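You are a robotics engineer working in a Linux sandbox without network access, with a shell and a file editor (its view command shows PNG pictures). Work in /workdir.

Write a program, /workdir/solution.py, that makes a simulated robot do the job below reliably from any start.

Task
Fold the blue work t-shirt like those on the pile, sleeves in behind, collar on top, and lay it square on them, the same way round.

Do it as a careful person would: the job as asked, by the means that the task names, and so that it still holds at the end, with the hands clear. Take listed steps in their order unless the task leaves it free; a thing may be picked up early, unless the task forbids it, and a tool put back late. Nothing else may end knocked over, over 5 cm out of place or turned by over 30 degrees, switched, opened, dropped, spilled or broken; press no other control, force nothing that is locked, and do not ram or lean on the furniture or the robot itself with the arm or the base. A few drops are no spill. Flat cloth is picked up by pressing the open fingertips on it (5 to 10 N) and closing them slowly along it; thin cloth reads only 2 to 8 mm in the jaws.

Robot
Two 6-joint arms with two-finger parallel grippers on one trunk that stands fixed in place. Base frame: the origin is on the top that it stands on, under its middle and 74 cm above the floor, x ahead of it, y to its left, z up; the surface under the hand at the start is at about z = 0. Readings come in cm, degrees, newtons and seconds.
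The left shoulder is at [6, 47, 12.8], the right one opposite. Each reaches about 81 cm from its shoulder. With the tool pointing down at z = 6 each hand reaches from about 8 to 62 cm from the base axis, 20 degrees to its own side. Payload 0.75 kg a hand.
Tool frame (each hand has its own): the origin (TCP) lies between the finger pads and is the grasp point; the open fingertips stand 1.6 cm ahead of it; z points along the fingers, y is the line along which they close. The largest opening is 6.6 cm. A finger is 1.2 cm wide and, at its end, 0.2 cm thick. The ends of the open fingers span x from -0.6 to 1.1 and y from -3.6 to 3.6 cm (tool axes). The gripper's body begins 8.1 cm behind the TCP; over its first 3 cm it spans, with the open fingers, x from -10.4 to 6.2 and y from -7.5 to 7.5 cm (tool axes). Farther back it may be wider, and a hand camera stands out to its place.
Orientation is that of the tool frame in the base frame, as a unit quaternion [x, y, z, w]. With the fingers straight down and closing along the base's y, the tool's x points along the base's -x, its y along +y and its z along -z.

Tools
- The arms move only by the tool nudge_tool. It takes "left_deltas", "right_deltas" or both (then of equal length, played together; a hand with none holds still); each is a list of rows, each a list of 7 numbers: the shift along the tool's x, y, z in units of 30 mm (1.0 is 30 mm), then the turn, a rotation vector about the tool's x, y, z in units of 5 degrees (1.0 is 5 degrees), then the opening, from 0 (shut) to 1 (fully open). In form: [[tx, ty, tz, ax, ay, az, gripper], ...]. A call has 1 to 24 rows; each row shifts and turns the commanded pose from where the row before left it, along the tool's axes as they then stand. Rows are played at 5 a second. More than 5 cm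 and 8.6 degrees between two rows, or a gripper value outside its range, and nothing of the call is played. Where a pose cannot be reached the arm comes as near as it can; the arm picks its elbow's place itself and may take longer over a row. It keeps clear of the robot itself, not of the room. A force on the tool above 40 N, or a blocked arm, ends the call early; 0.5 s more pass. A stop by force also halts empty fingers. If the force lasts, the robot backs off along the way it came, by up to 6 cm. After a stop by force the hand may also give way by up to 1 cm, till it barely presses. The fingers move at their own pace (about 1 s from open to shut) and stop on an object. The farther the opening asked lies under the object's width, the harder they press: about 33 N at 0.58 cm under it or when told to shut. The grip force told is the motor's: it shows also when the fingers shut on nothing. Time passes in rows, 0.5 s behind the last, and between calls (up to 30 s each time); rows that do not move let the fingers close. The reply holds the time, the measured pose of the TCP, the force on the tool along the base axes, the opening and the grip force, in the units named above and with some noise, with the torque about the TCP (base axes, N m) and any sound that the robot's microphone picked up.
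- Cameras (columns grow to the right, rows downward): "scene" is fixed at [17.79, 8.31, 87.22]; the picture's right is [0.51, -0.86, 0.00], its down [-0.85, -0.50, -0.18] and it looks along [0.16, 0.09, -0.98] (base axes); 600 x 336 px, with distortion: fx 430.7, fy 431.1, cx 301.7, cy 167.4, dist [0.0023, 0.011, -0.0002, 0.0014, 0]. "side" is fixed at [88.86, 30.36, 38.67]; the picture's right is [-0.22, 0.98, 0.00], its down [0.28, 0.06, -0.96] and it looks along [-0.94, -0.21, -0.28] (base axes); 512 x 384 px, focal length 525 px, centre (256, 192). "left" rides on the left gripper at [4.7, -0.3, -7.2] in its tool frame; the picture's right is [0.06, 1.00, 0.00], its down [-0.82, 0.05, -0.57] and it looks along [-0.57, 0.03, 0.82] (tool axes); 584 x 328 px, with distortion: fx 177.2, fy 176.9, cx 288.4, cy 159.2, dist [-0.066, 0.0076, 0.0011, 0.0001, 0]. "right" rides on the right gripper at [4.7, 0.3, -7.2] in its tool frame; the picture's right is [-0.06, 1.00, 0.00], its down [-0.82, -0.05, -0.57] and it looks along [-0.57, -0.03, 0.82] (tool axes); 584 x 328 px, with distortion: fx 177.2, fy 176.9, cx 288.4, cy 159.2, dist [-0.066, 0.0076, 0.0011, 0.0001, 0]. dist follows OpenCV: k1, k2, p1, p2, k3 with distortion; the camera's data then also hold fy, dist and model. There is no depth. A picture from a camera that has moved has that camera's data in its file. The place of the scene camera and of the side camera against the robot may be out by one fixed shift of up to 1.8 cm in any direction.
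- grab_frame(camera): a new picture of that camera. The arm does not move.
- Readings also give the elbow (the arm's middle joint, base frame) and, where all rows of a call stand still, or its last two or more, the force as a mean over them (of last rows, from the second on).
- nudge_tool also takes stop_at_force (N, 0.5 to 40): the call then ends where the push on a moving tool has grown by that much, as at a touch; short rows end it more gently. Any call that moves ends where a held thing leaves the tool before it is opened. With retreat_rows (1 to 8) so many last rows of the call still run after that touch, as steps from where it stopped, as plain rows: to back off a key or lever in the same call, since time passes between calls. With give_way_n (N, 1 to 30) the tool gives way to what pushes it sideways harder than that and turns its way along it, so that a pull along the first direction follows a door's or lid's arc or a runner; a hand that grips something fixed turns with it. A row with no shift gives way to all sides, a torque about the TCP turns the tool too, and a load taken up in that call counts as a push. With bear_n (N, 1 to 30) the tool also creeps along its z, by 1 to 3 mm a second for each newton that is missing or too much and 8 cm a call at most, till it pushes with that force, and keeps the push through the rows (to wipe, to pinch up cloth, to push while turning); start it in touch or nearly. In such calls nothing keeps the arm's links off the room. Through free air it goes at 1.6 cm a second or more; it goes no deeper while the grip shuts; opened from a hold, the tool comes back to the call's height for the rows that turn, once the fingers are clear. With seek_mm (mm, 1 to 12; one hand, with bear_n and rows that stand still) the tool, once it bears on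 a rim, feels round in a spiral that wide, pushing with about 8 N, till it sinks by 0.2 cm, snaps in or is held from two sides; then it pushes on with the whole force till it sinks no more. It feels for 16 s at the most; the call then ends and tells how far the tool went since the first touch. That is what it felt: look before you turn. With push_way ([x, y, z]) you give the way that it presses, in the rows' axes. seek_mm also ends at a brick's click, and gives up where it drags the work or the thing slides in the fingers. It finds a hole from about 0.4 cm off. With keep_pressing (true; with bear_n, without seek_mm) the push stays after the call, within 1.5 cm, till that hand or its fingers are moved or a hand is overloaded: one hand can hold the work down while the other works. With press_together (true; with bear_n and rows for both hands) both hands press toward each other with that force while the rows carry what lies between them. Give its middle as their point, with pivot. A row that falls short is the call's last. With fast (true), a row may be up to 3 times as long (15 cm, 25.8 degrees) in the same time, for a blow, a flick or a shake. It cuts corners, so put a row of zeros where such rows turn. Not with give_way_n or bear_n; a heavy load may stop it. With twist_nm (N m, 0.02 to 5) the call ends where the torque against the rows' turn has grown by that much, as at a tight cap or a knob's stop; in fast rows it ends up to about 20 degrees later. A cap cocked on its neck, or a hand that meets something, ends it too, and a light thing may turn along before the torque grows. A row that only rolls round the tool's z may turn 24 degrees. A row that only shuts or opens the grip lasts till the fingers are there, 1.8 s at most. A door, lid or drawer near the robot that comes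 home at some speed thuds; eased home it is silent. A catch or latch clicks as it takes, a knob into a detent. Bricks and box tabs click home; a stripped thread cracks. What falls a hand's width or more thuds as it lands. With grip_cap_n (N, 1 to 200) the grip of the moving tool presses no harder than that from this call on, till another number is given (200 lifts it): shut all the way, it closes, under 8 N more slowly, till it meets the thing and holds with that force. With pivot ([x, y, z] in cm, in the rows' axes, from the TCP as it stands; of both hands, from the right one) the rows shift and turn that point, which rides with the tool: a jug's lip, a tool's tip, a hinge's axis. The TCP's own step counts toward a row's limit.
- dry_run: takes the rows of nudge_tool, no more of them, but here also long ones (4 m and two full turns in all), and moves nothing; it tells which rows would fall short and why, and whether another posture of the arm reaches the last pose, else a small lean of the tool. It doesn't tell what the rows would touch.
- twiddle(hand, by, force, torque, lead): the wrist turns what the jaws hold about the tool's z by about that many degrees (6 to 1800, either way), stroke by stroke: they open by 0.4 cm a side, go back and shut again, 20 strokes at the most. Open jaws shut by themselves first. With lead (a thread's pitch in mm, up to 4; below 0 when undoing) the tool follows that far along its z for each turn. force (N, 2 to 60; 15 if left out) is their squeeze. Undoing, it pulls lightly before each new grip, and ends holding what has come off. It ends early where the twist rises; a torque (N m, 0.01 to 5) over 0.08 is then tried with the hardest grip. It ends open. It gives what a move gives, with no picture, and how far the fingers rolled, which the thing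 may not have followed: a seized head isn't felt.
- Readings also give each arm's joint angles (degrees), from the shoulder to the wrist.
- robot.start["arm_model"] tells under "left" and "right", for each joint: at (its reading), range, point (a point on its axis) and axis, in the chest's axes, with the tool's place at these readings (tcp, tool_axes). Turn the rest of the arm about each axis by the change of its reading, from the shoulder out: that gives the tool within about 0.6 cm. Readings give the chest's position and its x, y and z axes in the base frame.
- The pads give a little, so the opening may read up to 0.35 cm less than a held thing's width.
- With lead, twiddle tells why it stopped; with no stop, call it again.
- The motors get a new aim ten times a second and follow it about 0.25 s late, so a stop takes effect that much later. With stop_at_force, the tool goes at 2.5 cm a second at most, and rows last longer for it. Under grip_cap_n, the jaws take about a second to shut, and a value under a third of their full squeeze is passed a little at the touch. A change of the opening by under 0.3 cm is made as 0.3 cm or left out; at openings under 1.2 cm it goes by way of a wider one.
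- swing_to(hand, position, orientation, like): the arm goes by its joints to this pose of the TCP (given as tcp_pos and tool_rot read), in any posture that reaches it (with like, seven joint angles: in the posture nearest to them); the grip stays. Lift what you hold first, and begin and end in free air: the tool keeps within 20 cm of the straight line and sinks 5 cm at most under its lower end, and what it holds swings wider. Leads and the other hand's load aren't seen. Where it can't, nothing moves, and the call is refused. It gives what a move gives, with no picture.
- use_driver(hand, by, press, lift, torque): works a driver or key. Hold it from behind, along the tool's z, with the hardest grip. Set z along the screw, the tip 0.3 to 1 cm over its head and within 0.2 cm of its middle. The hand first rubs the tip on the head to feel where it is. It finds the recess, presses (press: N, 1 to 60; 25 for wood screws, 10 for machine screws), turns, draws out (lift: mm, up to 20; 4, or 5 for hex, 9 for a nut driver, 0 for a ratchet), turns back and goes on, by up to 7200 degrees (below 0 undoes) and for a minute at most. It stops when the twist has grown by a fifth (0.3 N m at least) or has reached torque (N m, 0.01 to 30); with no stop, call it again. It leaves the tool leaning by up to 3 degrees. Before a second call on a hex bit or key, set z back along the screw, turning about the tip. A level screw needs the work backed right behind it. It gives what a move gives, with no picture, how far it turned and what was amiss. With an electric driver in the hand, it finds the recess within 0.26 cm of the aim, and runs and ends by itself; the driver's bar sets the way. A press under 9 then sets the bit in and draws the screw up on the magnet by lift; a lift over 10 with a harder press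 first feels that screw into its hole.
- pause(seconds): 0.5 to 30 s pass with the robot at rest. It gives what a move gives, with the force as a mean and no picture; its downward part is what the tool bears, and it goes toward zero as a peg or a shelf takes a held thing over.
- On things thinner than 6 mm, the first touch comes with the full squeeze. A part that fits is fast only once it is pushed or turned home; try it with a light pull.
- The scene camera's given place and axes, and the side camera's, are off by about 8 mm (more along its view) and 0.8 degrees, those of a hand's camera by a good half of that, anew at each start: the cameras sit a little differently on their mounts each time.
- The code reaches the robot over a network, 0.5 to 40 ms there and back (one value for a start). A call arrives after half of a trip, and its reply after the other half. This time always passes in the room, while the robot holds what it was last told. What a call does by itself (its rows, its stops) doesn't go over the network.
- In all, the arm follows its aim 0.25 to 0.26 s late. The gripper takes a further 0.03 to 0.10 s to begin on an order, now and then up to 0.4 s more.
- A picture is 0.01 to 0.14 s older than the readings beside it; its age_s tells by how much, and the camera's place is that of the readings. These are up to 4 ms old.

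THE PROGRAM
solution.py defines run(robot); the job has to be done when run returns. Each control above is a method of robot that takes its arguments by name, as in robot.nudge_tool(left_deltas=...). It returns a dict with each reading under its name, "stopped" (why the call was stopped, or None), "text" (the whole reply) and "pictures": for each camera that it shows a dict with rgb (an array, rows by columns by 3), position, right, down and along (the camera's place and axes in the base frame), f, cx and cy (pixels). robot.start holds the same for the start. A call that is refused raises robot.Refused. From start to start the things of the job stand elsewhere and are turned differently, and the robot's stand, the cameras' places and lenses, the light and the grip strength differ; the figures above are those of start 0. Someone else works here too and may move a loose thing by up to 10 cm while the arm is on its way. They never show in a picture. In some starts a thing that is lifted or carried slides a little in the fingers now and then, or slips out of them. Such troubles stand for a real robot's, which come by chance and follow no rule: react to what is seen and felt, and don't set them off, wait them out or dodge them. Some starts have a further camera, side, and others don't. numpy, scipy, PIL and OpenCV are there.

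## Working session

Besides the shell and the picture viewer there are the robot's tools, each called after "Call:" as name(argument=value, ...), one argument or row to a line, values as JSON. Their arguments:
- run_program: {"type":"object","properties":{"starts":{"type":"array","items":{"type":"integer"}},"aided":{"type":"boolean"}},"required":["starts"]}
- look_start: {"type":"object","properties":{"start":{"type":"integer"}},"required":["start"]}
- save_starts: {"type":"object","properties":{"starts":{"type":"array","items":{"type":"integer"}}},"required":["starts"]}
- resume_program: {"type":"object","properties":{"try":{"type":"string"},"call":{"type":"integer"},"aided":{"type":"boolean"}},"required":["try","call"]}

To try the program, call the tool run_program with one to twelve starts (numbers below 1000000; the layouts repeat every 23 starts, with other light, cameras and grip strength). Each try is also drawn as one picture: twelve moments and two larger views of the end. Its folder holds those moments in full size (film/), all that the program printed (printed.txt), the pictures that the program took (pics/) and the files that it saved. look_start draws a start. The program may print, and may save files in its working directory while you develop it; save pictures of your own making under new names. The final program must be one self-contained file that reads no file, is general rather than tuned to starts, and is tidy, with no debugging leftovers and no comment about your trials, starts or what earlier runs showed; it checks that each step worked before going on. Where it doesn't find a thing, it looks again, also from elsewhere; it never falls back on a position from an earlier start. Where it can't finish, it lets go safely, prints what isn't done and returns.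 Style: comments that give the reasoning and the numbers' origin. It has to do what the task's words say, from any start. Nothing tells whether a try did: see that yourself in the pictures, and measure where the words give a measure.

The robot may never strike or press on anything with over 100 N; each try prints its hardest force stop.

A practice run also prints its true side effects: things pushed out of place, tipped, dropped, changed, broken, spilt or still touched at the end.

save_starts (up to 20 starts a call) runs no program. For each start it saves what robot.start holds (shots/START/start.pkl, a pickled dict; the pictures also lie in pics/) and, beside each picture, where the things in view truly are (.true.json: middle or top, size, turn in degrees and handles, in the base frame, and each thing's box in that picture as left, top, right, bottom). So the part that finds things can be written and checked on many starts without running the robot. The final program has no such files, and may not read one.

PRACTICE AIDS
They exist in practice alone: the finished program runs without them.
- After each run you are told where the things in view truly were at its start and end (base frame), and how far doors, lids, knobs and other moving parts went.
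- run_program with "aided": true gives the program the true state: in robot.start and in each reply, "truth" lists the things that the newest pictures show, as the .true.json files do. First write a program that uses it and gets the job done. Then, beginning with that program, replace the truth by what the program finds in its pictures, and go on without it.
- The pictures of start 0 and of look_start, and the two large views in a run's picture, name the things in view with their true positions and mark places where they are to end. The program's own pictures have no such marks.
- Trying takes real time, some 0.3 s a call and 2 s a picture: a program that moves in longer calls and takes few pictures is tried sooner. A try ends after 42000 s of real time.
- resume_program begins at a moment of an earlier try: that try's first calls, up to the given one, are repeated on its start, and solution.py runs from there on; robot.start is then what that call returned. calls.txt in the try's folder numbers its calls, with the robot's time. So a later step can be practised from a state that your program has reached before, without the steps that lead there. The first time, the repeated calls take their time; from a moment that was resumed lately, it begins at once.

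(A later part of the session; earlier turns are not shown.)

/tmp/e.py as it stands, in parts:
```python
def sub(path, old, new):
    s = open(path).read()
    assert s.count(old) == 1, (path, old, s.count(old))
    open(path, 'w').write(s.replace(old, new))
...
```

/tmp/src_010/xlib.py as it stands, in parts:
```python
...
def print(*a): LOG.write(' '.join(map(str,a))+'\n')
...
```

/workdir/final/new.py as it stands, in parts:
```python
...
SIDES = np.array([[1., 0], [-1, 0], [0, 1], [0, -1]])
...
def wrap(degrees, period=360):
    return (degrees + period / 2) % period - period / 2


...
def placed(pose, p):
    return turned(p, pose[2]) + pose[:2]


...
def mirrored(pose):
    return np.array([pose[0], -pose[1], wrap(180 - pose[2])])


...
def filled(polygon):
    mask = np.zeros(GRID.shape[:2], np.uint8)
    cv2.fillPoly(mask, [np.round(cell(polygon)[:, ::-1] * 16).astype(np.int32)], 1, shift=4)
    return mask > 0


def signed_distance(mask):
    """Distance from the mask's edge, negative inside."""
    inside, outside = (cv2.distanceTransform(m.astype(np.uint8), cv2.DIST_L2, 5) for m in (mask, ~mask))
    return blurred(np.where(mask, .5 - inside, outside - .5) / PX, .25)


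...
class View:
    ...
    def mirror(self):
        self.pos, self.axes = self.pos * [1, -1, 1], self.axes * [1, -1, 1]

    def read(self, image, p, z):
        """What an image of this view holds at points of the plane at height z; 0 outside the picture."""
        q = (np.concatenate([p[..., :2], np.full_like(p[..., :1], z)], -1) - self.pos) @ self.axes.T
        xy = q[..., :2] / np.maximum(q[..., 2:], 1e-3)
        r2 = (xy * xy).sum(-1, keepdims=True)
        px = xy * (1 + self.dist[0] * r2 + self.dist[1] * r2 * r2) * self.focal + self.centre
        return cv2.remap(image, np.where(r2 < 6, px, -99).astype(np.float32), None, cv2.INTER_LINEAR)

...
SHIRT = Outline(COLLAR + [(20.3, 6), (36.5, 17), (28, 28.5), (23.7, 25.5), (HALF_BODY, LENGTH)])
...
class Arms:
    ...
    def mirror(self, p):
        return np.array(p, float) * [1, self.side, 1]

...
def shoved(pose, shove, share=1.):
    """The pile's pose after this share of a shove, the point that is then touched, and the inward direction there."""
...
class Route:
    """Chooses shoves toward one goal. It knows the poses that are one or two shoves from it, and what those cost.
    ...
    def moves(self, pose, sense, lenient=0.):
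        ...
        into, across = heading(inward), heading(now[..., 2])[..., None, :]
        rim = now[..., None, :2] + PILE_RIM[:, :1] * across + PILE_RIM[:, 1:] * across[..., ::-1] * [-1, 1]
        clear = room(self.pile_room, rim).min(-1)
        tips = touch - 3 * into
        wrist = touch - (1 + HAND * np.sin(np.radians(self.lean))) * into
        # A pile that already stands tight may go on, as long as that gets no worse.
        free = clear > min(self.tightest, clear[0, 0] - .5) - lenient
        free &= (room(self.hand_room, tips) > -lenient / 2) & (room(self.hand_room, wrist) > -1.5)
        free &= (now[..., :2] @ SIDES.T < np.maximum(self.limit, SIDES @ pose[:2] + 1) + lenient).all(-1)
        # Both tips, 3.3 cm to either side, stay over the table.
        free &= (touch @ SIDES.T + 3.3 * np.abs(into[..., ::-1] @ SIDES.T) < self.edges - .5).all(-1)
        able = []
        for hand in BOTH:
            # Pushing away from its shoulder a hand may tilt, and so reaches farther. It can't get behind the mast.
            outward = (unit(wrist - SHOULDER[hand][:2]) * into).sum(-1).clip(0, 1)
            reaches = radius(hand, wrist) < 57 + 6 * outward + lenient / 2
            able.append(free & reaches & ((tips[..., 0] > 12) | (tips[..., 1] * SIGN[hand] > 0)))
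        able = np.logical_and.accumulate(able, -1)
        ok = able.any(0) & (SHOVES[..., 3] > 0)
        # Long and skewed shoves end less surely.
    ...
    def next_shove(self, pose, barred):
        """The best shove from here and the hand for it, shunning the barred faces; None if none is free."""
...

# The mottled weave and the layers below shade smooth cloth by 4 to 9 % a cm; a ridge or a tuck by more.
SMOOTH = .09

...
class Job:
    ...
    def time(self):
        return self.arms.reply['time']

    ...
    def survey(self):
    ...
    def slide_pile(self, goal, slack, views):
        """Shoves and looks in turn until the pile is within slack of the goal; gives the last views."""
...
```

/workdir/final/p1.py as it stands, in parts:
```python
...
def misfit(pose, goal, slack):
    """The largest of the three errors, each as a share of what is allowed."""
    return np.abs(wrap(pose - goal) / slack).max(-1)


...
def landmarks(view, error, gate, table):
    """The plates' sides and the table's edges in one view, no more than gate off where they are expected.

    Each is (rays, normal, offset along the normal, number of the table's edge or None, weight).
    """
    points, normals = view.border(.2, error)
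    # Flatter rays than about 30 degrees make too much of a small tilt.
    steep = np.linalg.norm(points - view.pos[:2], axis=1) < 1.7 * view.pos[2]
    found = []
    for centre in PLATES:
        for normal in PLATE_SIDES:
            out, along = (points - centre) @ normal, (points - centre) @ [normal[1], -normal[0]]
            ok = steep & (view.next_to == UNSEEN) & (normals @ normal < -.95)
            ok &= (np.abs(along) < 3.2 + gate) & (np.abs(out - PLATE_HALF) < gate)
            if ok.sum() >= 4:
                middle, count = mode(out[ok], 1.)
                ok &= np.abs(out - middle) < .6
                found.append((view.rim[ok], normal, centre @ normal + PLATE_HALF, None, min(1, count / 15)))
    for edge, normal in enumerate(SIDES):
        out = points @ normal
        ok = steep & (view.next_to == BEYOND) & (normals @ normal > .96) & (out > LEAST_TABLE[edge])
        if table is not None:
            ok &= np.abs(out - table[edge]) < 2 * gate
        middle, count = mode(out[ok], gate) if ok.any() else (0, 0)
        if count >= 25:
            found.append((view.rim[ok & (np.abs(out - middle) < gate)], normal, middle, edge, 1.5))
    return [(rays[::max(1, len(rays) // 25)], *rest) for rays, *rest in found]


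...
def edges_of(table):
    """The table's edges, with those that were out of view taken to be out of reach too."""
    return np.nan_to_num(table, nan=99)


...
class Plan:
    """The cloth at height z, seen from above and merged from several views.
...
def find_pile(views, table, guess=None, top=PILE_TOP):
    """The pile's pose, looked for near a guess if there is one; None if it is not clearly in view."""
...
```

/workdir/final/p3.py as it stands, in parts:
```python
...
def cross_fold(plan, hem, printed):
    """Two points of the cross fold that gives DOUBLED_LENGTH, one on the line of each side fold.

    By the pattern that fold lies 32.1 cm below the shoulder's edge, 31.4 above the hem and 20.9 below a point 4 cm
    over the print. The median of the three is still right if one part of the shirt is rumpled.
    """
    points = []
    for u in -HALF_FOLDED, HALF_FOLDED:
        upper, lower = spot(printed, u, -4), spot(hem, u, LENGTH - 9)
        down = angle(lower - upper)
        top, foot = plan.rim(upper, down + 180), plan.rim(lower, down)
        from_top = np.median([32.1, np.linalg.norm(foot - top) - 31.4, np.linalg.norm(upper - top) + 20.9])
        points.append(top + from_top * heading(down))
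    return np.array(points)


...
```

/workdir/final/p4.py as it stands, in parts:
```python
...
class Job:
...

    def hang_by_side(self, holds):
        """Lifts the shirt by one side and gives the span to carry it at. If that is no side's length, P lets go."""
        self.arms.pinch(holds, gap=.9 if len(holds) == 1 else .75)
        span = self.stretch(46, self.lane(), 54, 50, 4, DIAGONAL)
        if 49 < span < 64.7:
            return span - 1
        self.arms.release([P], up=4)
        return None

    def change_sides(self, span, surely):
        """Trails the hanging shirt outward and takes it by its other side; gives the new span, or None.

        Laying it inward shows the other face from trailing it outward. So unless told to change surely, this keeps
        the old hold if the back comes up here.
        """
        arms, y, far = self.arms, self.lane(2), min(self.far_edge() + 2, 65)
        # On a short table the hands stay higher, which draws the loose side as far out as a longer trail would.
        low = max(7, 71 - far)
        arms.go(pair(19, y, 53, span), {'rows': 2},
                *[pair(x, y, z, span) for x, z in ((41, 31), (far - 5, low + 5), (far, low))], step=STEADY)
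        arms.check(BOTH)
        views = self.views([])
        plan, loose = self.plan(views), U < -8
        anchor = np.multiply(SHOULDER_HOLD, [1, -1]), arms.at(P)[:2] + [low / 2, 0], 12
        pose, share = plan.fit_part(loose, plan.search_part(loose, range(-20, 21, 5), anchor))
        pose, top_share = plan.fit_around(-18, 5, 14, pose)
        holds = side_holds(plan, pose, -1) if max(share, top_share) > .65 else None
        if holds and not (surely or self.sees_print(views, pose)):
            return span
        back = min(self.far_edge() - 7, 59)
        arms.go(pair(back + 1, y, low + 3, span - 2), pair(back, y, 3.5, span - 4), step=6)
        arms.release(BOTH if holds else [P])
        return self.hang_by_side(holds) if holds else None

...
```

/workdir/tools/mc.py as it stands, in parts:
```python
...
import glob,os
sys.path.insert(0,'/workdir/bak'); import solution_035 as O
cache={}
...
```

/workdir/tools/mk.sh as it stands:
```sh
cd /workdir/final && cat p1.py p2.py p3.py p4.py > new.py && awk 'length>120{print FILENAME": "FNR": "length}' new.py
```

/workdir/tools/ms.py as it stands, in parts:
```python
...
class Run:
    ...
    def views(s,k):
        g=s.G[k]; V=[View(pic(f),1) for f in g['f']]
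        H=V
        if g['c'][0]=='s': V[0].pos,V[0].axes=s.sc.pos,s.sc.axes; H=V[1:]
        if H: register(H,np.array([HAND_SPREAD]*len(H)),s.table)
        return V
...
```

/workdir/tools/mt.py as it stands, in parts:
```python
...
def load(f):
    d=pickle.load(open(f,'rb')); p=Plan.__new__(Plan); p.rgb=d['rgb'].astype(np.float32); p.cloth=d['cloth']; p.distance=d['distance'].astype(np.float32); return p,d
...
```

View /workdir/out/a.png

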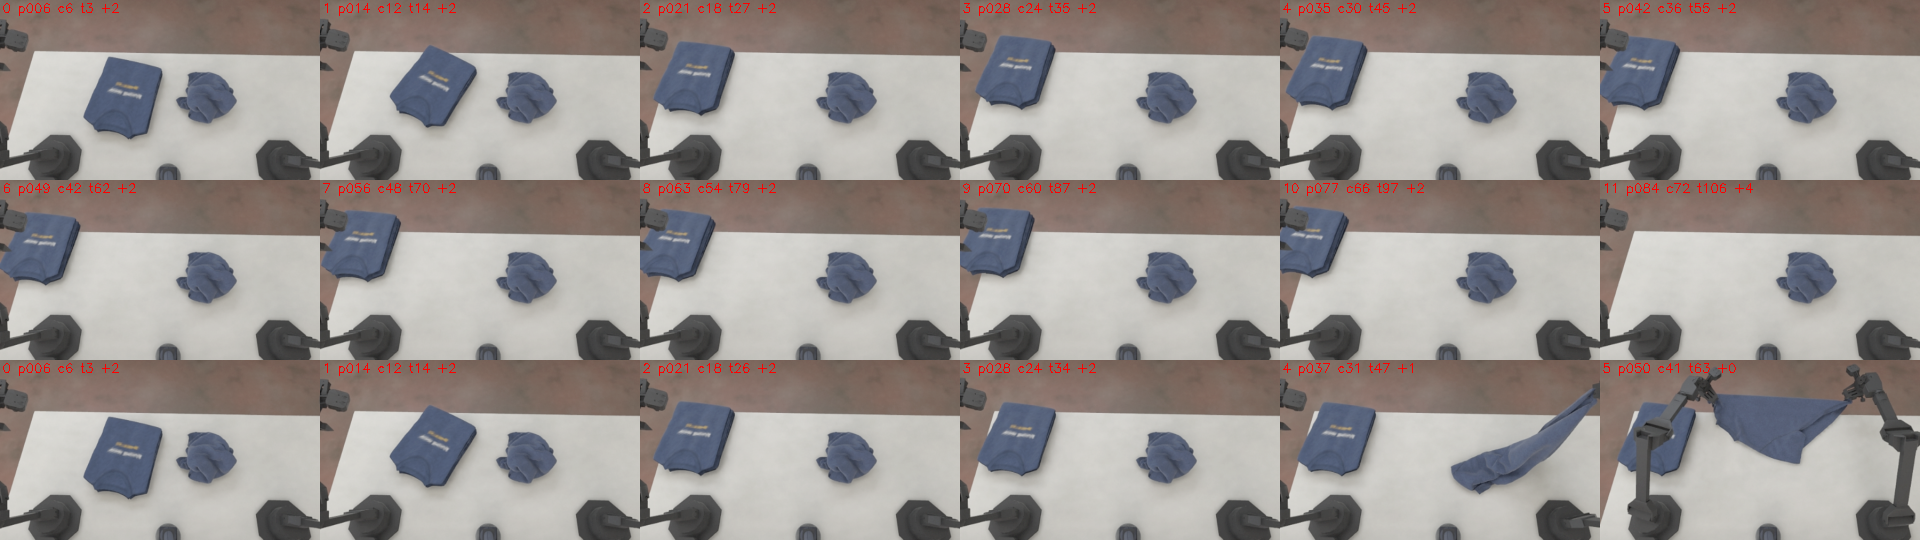

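```bash
cd /workdir/tools; cat > pr.py <<'EOF'
from ms import *
R=Run(sys.argv[1],'206'); print('table',R.table.round(1),'home',R.home.round(1))
goal=np.array([39,min(54,edges_of(R.table)[2]-17.2),90.]); slack=np.array([4.5,2.5,10]); pile=R.home; route=None; P_=[]
for k in range(1,int(sys.argv[2])):
    v=R.views(k); seen=find_pile(v,R.table,pile)
    if seen is None: break
    if route is None:
        fc=np.maximum(Plan(v,R.table,.4,seen,True).distance,0); route=Route(goal,slack,R.table,fc,0); print('goal',goal.round(1),'limit',route.limit.round(1))
    mv=route.next_shove(seen,[]); P_.append(seen)
    print(k,'expected',pile.round(1),'seen',seen.round(1),'misfit',round(misfit(seen,goal,slack),2),mv)
    pile=shoved(seen,mv[0])[0] if mv else seen
pickle.dump((R.table,fc,P_,R.home),open(f'/tmp/p206_{sys.argv[1]}.pkl','wb'))
EOF
(python pr.py 036 5 > /tmp/o36.txt 2>&1 &); python pr.py 037 12; cat /tmp/o36.txt; grep -n "^SIDES" -B1 ../final/p1.py; head -50 pst.py; head -5 pz.py ps.py pe.py
```

```text
39-GRID = np.stack(np.meshgrid(np.arange(*MAP_X, 1 / PX), np.arange(*MAP_Y, 1 / PX), indexing='ij'), -1)
40:SIDES = np.array([[1., 0], [-1, 0], [0, 1], [0, -1]])
# pst.py runs... : pinch statistics by distance from the shoulder
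import sys,re,glob,numpy as np
R=[]
for run in sys.argv[1:]:
  for f in glob.glob(f'/workdir/runs/{run}_start*/log.txt'):
    L=open(f).read().split('\n')
    for i,l in enumerate(L):
        if not l.startswith('t='): continue
        for m in re.finditer(r'([PN])(\[.*?\]) t(\d+) e(\[.*?\]) F(\[.*?\]) o(\S+)',l):
            p,e,F=eval(m[2]),eval(m[4]),eval(m[5])
            if p[2]<1.9 and float(m[6])<3:
                r=np.hypot(p[0]-6,p[1]-(47 if m[1]=='P' else -47)); R.append((r,int(m[3]),p[2],p[2]+e[2],F[2],float(m[6]),'limit' in L[i+1]))
R=np.array(R)
for a,b in ((0,20),(20,24),(24,30),(30,36),(36,42),(42,48),(48,54),(54,60),(60,80)):
    q=R[(R[:,0]>=a)&(R[:,0]<b)]; ok=q[q[:,6]==0]
    if len(ok): print(a,b,'n',len(q),'stops',int(q[:,6].sum()),'cmd %.2f'%ok[:,2].mean(),'z',np.percentile(ok[:,3],[5,50,95]).round(2),'F',np.percentile(ok[:,4],[5,50,95]).round(),'empty',int((ok[:,5]<.08).sum()))
==> pz.py <==
import re,sys,glob,numpy as np
rows=[]
for d in sorted(glob.glob('keep/02[345]_start*')):
    L=open(d+'/log.txt').read().split('\n')
    for i,l in enumerate(L):

==> ps.py <==
# ps.py run starts: pushes, with slab shear
import sys,re,numpy as np
for st in sys.argv[2:]:
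    print('--',st); cur=None; sl=None; s0=None
    for l in open(f'/workdir/runs/{sys.argv[1]}_start{st}/log.txt'):

==> pe.py <==
import sys,pickle,numpy as np,re,glob
sys.path.insert(0,'/workdir/src')
from sight import local,wrap,mirrored
for d in sorted(sum((glob.glob(f'/workdir/keep/{r}_start*') for r in sys.argv[1:]),[])):
    out=[];sl=None
Traceback (most recent call last):
  File "/workdir/tools/pr.py", line 2, in <module>
    R=Run(sys.argv[1],'206'); print('table',R.table.round(1),'home',R.home.round(1))
  File "/workdir/tools/ms.py", line 19, in __init__
    lone=[i for i,g in enumerate(G) if g['c']=='s']; s.after=lone[-1]+1; k=lone[-1]
                                                             ~~~~^^^^
IndexError: list index out of range
```

```bash
cd /workdir/tools; sed -i "s/^        lone=\[i for i,g in enumerate(G) if g\['c'\]=='s'\]; s.after/        lone=[i for i,g in enumerate(G) if g['c']=='s'] or [2]; s.after/" ms.py; python pr.py 037 12; cat /tmp/o36.txt
```

```text
table [59.5 33.3 69.6  nan] home [33.3 20.1 77.3]
goal [39.  52.4 90. ] limit [46.5 24.3 55.6 85. ]
1 expected [33.3 20.1 77.3] seen [33.3 20.  77.4] misfit 12.97 (array([  0.,   9., -18.,   8.]), 'P')
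2 expected [37.9 26.4 66.7] seen [38.4 25.6 62.3] misfit 10.71 (array([ 0., -5.,  9., 28.]), 'P')
3 expected [41.5 53.2 86.7] seen [44.3 55.2 88.7] misfit 1.19 (array([3., 2., 0., 2.]), 'P')
4 expected [46.3 55.1 87.4] seen [47.6 55.7 88.3] misfit 1.9 (array([ 0., -2., 18.,  2.]), 'P')
5 expected [47.  57.6 86.7] seen [47.1 59.5 87.2] misfit 2.84 (array([ 0., -5., 18.,  2.]), 'P')
6 expected [46.5 61.4 87.4] seen [46.2 63.8 87.1] misfit 4.55 (array([3., 0., 0., 2.]), 'P')
7 expected [48.2 63.7 87.1] seen [47.9 62.9 86. ] misfit 4.21 (array([ 3.,  0., -9.,  2.]), 'P')
8 expected [49.9 62.5 87.8] seen [49.5 62.9 88. ] misfit 4.2 (array([ 0., -2., 18.,  2.]), 'P')
9 expected [48.9 64.8 86.4] seen [49.6 65.1 81.6] misfit 5.07 (array([  3.,  -2., -18.,   2.]), 'P')
10 expected [51.5 64.2 86.4] seen [52.  66.6 89.7] misfit 5.7 (array([ 0.,  0., 18.,  2.]), 'P')
11 expected [51.4 68.6 86.9] seen [50.8 69.9 83.4] misfit 6.98 (array([ 0.,  9., 18.,  2.]), 'P')
table [59.5 33.1 69.6  nan] home [33.3 20.1 77.3]
goal [39.  52.4 90. ] limit [46.5 24.1 55.6 85. ]
1 expected [33.3 20.1 77.3] seen [33.3 20.  77.4] misfit 12.96 (array([  0.,   9., -18.,   8.]), 'P')
2 expected [37.9 26.4 66.7] seen [38.4 25.6 62.4] misfit 10.69 (array([ 0., -5.,  9., 28.]), 'P')
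3 expected [41.5 53.3 86.9] seen [44.1 54.9 88.9] misfit 1.14 (array([  2.,   9., -18.,   4.]), 'P')
4 expected [42.7 51.1 83.6] seen [42.7 53.2 83.7] misfit 0.83 (array([  2.,   5., -18.,   2.]), 'P')
```

```bash
cd /workdir; cat > /tmp/e6.py <<'EOF'
exec(open('/tmp/e.py').read().split("sub(p3,")[0])
sub('final/p2.py',"""        free &= (now[..., :2] @ SIDES.T < np.maximum(self.limit, SIDES @ pose[:2] + 1) + lenient).all(-1)
        # Both tips, 3.3 cm to either side, stay over the table.
        free &= (touch @ SIDES.T + 3.3 * np.abs(into[..., ::-1] @ SIDES.T) < self.edges - .5).all(-1)
""","""        # Within 11 cm of an edge its middle may only go inward, so that small shoves can't add up to a fall.
        out = SIDES @ pose[:2]
        farthest = np.minimum(np.maximum(self.limit, out + 1) + lenient, np.maximum(self.edges - 11, out + .01))
        free &= (now[..., :2] @ SIDES.T < farthest).all(-1)
        # Both tips, 3.3 cm to either side, stay over the table, except to fetch a pile that has slid to its very end.
        bounds = self.edges - .5 + lenient * np.array([0, 0, 2, 2])
        free &= (touch @ SIDES.T + 3.3 * np.abs(into[..., ::-1] @ SIDES.T) < bounds).all(-1)
""")
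EOF
python /tmp/e6.py; sh tools/mk.sh; cd tools; cat > pm.py <<'EOF'
from ms import *
import new as Nw
sys.path.insert(0,'/workdir/bak'); import solution_final_a as O
part=int(sys.argv[1]); rng=np.random.default_rng(part)
def slide(route,pose,seed,log=None):
    r=np.random.default_rng(seed); near=99; seq=[]
    for count in range(12):
        if misfit(pose,route.goal,route.slack)<1+.1*np.clip(count-3,0,4): break
        mv=route.next_shove(pose,[])
        if mv is None: break
        L=mv[0][3]; pose=shoved(pose,mv[0]+[0,0,0,.6])[0]+r.normal(size=3)*[.7+.04*L,.7+.04*L,2+.1*L]; seq.append(mv[0].tolist())
        near=min(near,(route.edges-SIDES@pose[:2]).min())
    return pose,misfit(pose,route.goal,route.slack)<=1.8,near,seq
if part==0:
    table,fc,Ps,home=pickle.load(open('/tmp/p206_037.pkl','rb'))
    r=Nw.Route(np.array([39,52.4,90.]),np.array([4.5,2.5,10]),table,fc,0)
    for p in Ps[2:7]: print('206',p.round(1),r.next_shove(p,[]),flush=True)
ds={}
for d in sorted(glob.glob('/workdir/keep/03[156]_start*')): ds[int(d.split('start')[-1])%23]=d
for lay in sorted(ds,reverse=True)[part::2]:
    d=os.path.basename(ds[lay]); R=Run(d[:3],d.split('start')[-1]); v=R.views(1); table,home=R.table,R.home
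    if home[1]<0:
        table,home=table[[0,1,3,2]],mirrored(home)
        for x in v: x.mirror()
    heap=np.maximum(Plan(v,table,.4,home,True).distance,0)
    doubled=np.maximum(signed_distance(filled(placed(np.array([41.6,-.2,-22.8]),np.c_[SHIRT.corners[:,0],np.maximum(SHIRT.corners[:,1],-36)]))),0)
    legs=[([39,min(54,edges_of(table)[2]-17.2),90*np.sign(wrap(home[2]))],[4.5,2.5,10],heap,0),([37,25.6,0],[2.5,3.5,10],doubled,0),(home,[2.3,2.3,14],heap*0+99,14)][int(home[1]>=49):]
    res=[]
    for M in O,Nw:
        routes=[M.Route(np.array(g,float),np.array(s,float),table,fc,l) for g,s,fc,l in legs]; out=[]
        for seed in range(12):
            pose,ok,near,seq=home,True,99,[]
            for i,r in enumerate(routes):
                pose,o,n,q=slide(r,pose,seed*3+i); ok&=o; near=min(near,n); seq+=q
            out.append((ok,near,seq))
        res.append(out)
    print(lay,table[[0,2]].round(),*[f'ok {sum(o[0] for o in out)} near {min(o[1] for o in out):.1f} n {np.mean([len(o[2]) for o in out]):.1f} |' for out in res],'same',sum(a[2]==b[2] for a,b in zip(*res)),flush=True)
EOF
export OMP_NUM_THREADS=1 OPENBLAS_NUM_THREADS=1; timeout 330 python pm.py 1 > /tmp/pm1.txt 2>&1 & timeout 330 python pm.py 0 > /tmp/pm0.txt 2>&1; wait; cat /tmp/pm0.txt /tmp/pm1.txt
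```

```text
206 [44.3 55.2 88.7] (array([  2.,   9., -18.,   4.]), 'P')
206 [47.6 55.7 88.3] (array([  2.,   0., -18.,  16.]), 'P')
206 [47.1 59.5 87.2] None
206 [46.2 63.8 87.1] (array([ 3.,  2., -9.,  2.]), 'P')
206 [47.9 62.9 86. ] None
22 [59. 70.] ok 12 near 11.9 n 9.3 | ok 12 near 11.4 n 8.3 | same 7
20 [60. 70.] ok 12 near 10.4 n 10.5 | ok 11 near 11.4 n 9.8 | same 8
15 [55. 65.] ok 10 near -15.0 n 10.4 | ok 12 near 11.0 n 9.8 | same 8
13 [60. 70.] ok 11 near 11.1 n 10.3 | ok 12 near 11.1 n 9.4 | same 8
11 [60. 70.] ok 12 near 13.1 n 9.8 | ok 12 near 12.7 n 9.7 | same 10
9 [60. 70.] ok 12 near 12.5 n 7.8 | ok 12 near 12.5 n 7.8 | same 11
7 [60. 79.] ok 11 near 13.6 n 8.1 | ok 11 near 13.6 n 8.1 | same 12
5 [60. 70.] ok 11 near 13.0 n 9.7 | ok 12 near 12.5 n 9.0 | same 8
3 [73. 74.] ok 12 near 15.1 n 8.8 | ok 12 near 15.1 n 8.8 | same 12
1 [60. 70.] ok 10 near 13.5 n 10.6 | ok 10 near 13.5 n 10.6 | same 9
21 [59. nan] ok 11 near 11.3 n 9.0 | ok 11 near 11.3 n 9.0 | same 12
19 [73. 65.] ok 11 near -13.9 n 9.8 | ok 12 near 12.1 n 8.6 | same 9
14 [74. 65.] ok 11 near -13.8 n 9.6 | ok 12 near 12.2 n 8.4 | same 9
12 [nan 65.] ok 10 near -15.6 n 10.8 | ok 12 near 13.2 n 9.3 | same 8
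10 [59. 70.] ok 11 near 11.2 n 8.4 | ok 11 near 11.2 n 8.2 | same 9
8 [54. 65.] ok 9 near -15.3 n 10.4 | ok 12 near 11.1 n 9.0 | same 6
6 [55. nan] ok 12 near 14.3 n 6.9 | ok 12 near 14.3 n 6.9 | same 12
4 [60. nan] ok 12 near 13.7 n 6.6 | ok 12 near 13.7 n 6.6 | same 12
2 [73. 65.] ok 12 near 13.5 n 8.5 | ok 12 near 13.5 n 8.4 | same 10
0 [60. nan] ok 10 near 12.8 n 9.8 | ok 10 near 12.8 n 9.8 | same 12
```

```bash
cd /workdir/tools; for d in ../keep/037_*; do [ -f $d/log.txt ] && echo "== ${d##*start}: $(grep -v 'strict 0 lenient 0$' $d/log.txt | sed -e 's/  shoulder strict 0 lenient/LEN/' -e 's/  shoulder strict \([0-9.]*\).*/STRICT \1/' -e 's/hang_by_side/hang/' -e 's/change_sides/chg/' -e 's/lay_flat None/flat/' -e 's/double.*/dbl/' -e 's/judge_lay .*, \([0-9.]*\)\]$/lay \1/' -e 's/the shirt is//' | tr '\n' ';')"; done; timeout 100 python ma.py 037 215 205 210 219 221 > /tmp/m1.txt 2>&1 & timeout 100 python ma.py 037 212 204 203 180 195 > /tmp/m2.txt 2>&1; wait; python - <<'EOF'
import glob,cv2,numpy as np
ims=[cv2.imread(f) for f in sorted(glob.glob('/workdir/out/f037_*.png'))]
while len(ims)%5: ims.append(ims[0]*0)
cv2.imwrite('/workdir/out/b.png',np.vstack([np.hstack(ims[i:i+5]) for i in range(0,len(ims),5)]))
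EOF
```

```text
== 180: STRICT 2.571;88 hang 58.642;96 flat;120 dbl;174 lay 0.04;187 flaw None;
== 195: LEN 1.765;92 hang None;STRICT 2.902;129 hang 54.85;149 hang 61.282;149 chg 61.282;157 flat;174 hang 58.766;192 hang 58.79;192 chg 58.79;201 flat;227 dbl;294 lay 0.157;305 lay 0.096;320 flaw None;
== 199: LEN 1.699;150 hang 54.04;155 chg 54.04;164 flat;STRICT 2.958;
== 203: STRICT 2.708;137 hang 61.292;146 flat;174 dbl;238 lay 0.108;249 lay 0.12;260 lay 0.096;273 flaw None;
== 204: STRICT 2.754;74 hang 58.292;103 hang 61.811;103 chg 61.811;112 flat;132 dbl;209 lay 0.097;223 flaw None;
== 205: STRICT 2.855;54 hang 58.69;62 flat;94 dbl;161 lay 0.213;172 lay 0.303;182 lay 0.234;193 lay 0.124;203 lay 0.141;214 lay 0.098;228 flaw  creased;STRICT 2.521;364 hang 62.211;372 flat;396 dbl;
== 210: STRICT 2.371;71 hang 54.33;80 flat;112 dbl;160 lay 0.054;174 flaw None;
== 212: STRICT 2.763;79 hang 57.74;98 hang 61.62;98 chg 61.62;106 flat;131 dbl;191 lay 0.102;201 lay 0.091;215 flaw  creased;LEN 1.987;401 hang 58.48;
== 215: STRICT 2.258;75 hang 57.342;94 hang 61.86;94 chg 61.86;103 flat;127 dbl;174 lay 0.043;188 flaw None;
== 219: STRICT 2.715;72 hang 54.297;80 flat;102 dbl;161 lay 0.068;174 flaw  not square with the one below;STRICT 2.11;335 hang 62.354;LEN 1.841;
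== 221: STRICT 2.902;98 hang 53.531;106 flat;126 dbl;182 lay 0.081;195 flaw None;
```

View /workdir/out/b.png

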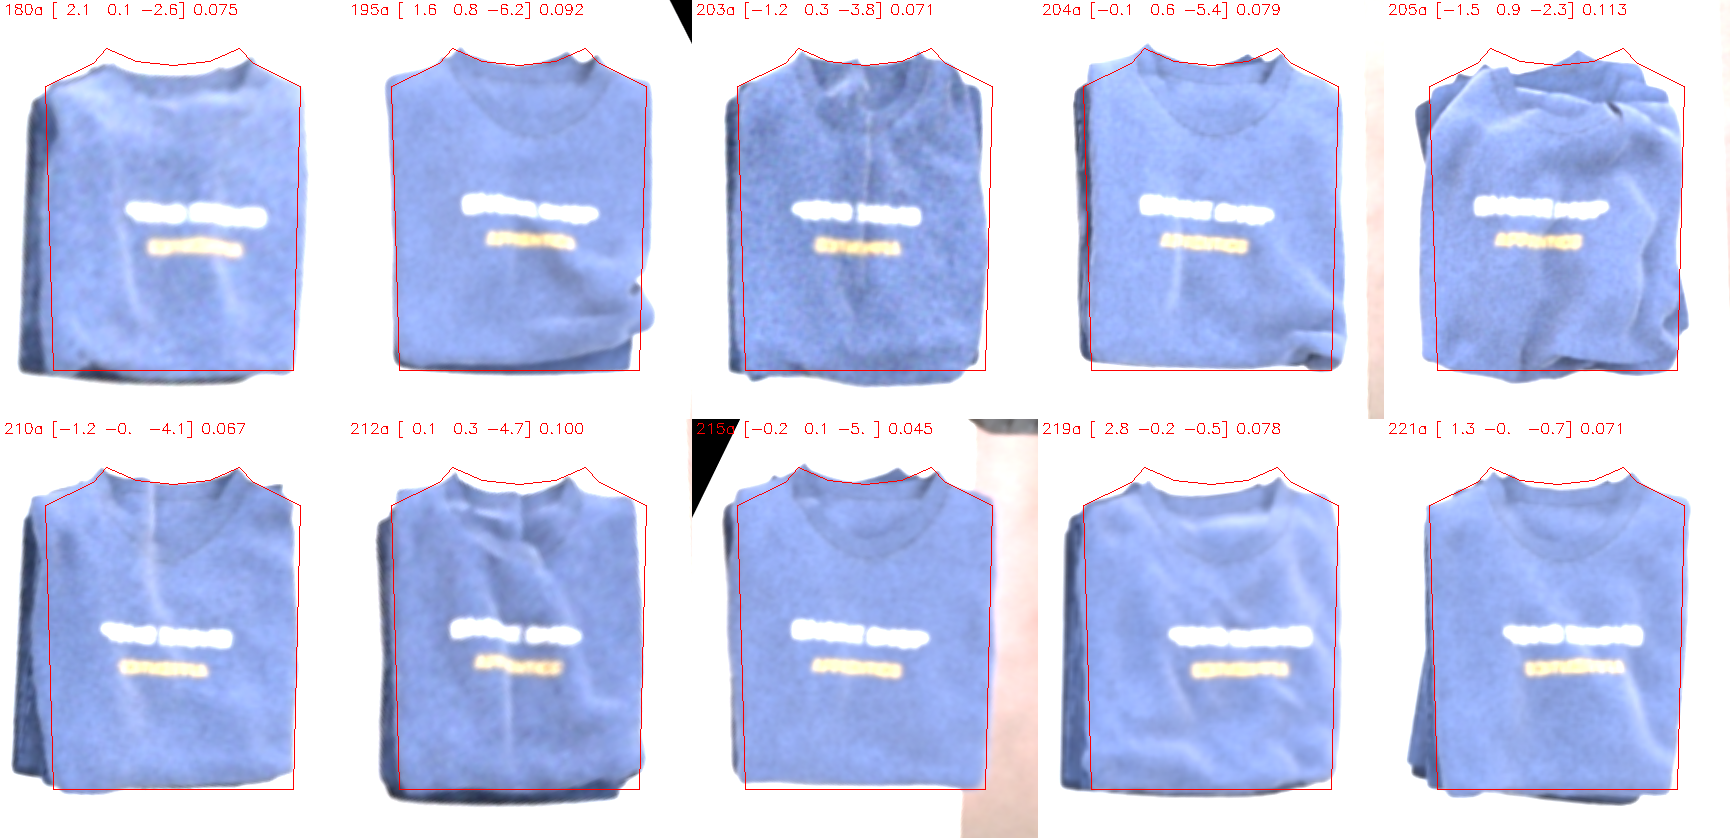

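```bash
cd /workdir; cat > /tmp/e7.py <<'EOF'
exec(open('/tmp/e.py').read().split("sub(p3,")[0])
sub(p3,"by 4 to 9 % a cm; a ridge or a tuck by more.\nSMOOTH = .09","by 4 to 8 % a cm; a ridge or a tuck by more.\nSMOOTH = .085")
EOF
python /tmp/e7.py; sh tools/mk.sh; cp final/new.py bak/solution_final_b.py; cat > tools/trial_tail2.py <<'EOF'


plain_run = run


def run(robot):
    if robot.start['time'] < 1:
        return plain_run(robot)

    class Cap(BaseException):
        pass

    push = Job.push_pile

    def logged(self, shove, hand, lean):
        print(round(self.time()), 'pile', self.pile.round(1), 'shove', shove, hand)
        if self.time() > 58:
            raise Cap
        return push(self, shove, hand, lean)

    Job.push_pile = logged
    job = Job(robot)
    views = job.survey()
    print('table', job.table.round(1))
    try:
        job.slide_pile([39, 52.4, 90], [4.5, 2.5, 10], views)
    except Cap:
        print('cap')
    print('end', job.pile.round(1))
EOF
cat final/new.py tools/trial_tail2.py > solution.py; python -c "import solution"; sed -n 22,28p runs/037_start206/calls.txt
```

```text
22 32.1 s nudge_tool
23 34.6 s nudge_tool
24 34.6 s grab_frame
25 34.7 s grab_frame
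26 34.7 s grab_frame
27 39.1 s nudge_tool
28 40.9 s nudge_tool
```

Call:
resume_program(
  try="037_start206",
  call=23,
)

```text
start 206: the program ran to its end; ended at 58 s after 20 calls; force stops 0; side effects: tee pile was pushed out of place; picture: runs/038_start206/film.png
truly, at the start (base frame, cm): blue work t-shirt middle [34.6, -17.4, 4.4], its own corners (two of the hem, then the upper outer ends) [[36.5, -24.1, 0.1], [33.6, -3.2, 0.8], [40.0, -11.3, 0.1], [39.4, -15.2, 0.1]], the middle of its top edge [40.9, -9.5, 0.1], 14% lying open; folded blue t-shirt middle [33.9, 20.2, 4.9], turned 77.0 degrees; folded blue t-shirt middle [32.7, 20.1, 2.9], turned 78.0 degrees; folded blue t-shirt middle [33.4, 20.3, 0.9], turned 76.0 degrees
truly, at the end (base frame, cm): blue work t-shirt middle [34.6, -17.4, 4.4], its own corners (two of the hem, then the upper outer ends) [[36.5, -24.1, 0.1], [33.6, -3.2, 0.8], [40.0, -11.3, 0.1], [39.4, -15.2, 0.1]], the middle of its top edge [40.9, -9.5, 0.1], 14% lying open; folded blue t-shirt middle [40.7, 53.4, 4.9], turned 86.0 degrees; folded blue t-shirt middle [39.0, 52.6, 2.9], turned 89.0 degrees; folded blue t-shirt middle [39.6, 53.4, 0.9], turned 87.0 degrees
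table [59.1 23.1 68.9  nan]
37 pile [45.6 52.9 82.7] shove [  2.   5. -18.  18.] P
48 pile [38.5 37.  75.7] shove [ 0. -5.  9. 16.] P
end [40.1 52.5 87.4]
```

```bash
cd /workdir; cp final/new.py solution.py
```

```text
(no output)
```

```bash
cd /workdir; cmp solution.py final/new.py && echo same; python -c "import solution; print('import ok')"; python tools/unused.py; wc -l solution.py; tail -40 solution.py; ls -t | head -20
```

```text
same
import ok
never used: ['_', '__init__', 'run']
undefined: set()
attrs undefined: set()
1768 solution.py
def attempt(step, *arguments):
    """Runs a step; gives its result and None, or None and why it broke off.

    Where a picture shows none of what a step looks for, numpy raises on the empty selection; that counts too.
    """
    try:
        return step(*arguments), None
    except (Stopped, ValueError, IndexError) as stop:
        return None, str(stop)


def insist(step, *arguments):
    """Runs a step, up to three times if it breaks off."""
    for _ in range(3):
        result, trouble = attempt(step, *arguments)
        if not trouble:
            return result
    raise Stopped(trouble)


def run(robot):
    job = Job(robot)
    views, trouble = attempt(insist, job.survey)
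    if trouble:
        print('The shirt is not folded:', trouble)
        return

    flaw, trouble = attempt(job.fold, views)
    for _ in range(24):
        if not (flaw or trouble) or job.time() > (LAST_REFOLD if flaw else PATIENCE):
            break
        print(f'Beginning again after {job.time():.0f} s:', flaw or trouble)
        flaw, trouble = attempt(job.fold_again)
    attempt(insist, job.let_go)
    if flaw or trouble:
        print('The shirt is not folded neatly on the pile:', flaw or trouble)

    _, trouble = attempt(insist, job.return_pile)
    if trouble:
        print('The pile is not back in its place:', trouble)
solution.py
runs
tools
bak
out
keep
ds
src
final
old
shots
pics
start0
```

```bash
cd /workdir; grep -n -i -E "open\(|pickle|np\.save|np\.load|imwrite|imread|truth|debug|TODO|trial|aided" solution.py; echo "--- imports"; grep -n -E "^(import|from) " solution.py; echo "--- limits"; grep -n -E "^(PATIENCE|LAST_REFOLD|SMOOTH)" solution.py; echo "--- prints"; grep -n "print(" solution.py; echo "--- head"; sed -n 1,30p solution.py
```

```text
951:def find_open(plan):
1412:            fits = find_open(plan)
--- imports
20:import copy
22:import cv2
23:import numpy as np
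24:from scipy import ndimage
25:from scipy.optimize import least_squares
26:from scipy.spatial import cKDTree
27:from scipy.spatial.transform import Rotation
--- limits
990:SMOOTH = .085
1029:PATIENCE = 2400
1030:LAST_REFOLD = PATIENCE - 900
--- prints
905:def find_print(plan, pose, least=7):
1168:            print('A push on the pile broke off:', stop)
1277:    def sees_print(self, views, pose):
1279:        return find_print(self.plan(views, beyond=9), pose, .6) is not None
1290:            found.append((score, place, score > 0 and self.sees_print(views, pose)))
1345:        if holds and not (surely or self.sees_print(views, pose)):
1425:            printed = None if pose is None else find_print(plan, pose)
1493:        printed = find_print(plan, pose)
1521:    def neck_by_print(self, views, z):
1529:        printed = find_print(plan if whole else Plan(views[1:], self.table, z), self.neck)
1548:        printed = self.neck_by_print(views[:1], PILE_TOP)
1576:        printed = find_print(plan, self.neck)
1645:        centre, neck = pose_at(self.neck, 0, FOLDED_LENGTH / 2), self.neck_by_print(views, PILE_TOP + 2.5)
1753:        print('The shirt is not folded:', trouble)
1760:        print(f'Beginning again after {job.time():.0f} s:', flaw or trouble)
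1764:        print('The shirt is not folded neatly on the pile:', flaw or trouble)
1768:        print('The pile is not back in its place:', trouble)
--- head
"""Fold the blue t-shirt like those on the pile and lay it square on them.

Each step is checked in pictures or by the opening of the jaws, and begun again if it has not worked:

1. Measure the table and the pile. Push the pile aside if the open shirt needs its room.
2. Regrasp the heap until the shirt hangs by one side, and lay it out flat with its chest up.
3. Lift it by both side seams, so that its lower half falls behind, and lay it down doubled.
4. Push the pile to where both hands reach over it.
5. Lift the doubled shirt along the line of its near side fold, so that this sleeve falls behind. Lower it on the
   pile going out and back: the far sleeve lands first, and the chest comes to lie over both sleeves.
6. Pat it flat and inspect it. Fold it anew if it is not neat; else push the pile back to where it stood.

Lengths are in cm and angles in degrees. A pose on the table is (x, y, turn). On a shirt, u runs across from its
middle line and v down from the tips of its collar; the shirt's pose is that of u = v = 0, called its neck, and at
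turn 0 the collar points to +y. "Near" and "far" are as seen from the robot.

The robot is symmetric, so every move is written for one side only. P is the hand at +y and N the one at -y, and
the whole frame can be mirrored in y at any time, which swaps the two.
"""
import copy

import cv2
import numpy as np
from scipy import ndimage
from scipy.optimize import least_squares
from scipy.spatial import cKDTree
from scipy.spatial.transform import Rotation


class Stopped(Exception):
```

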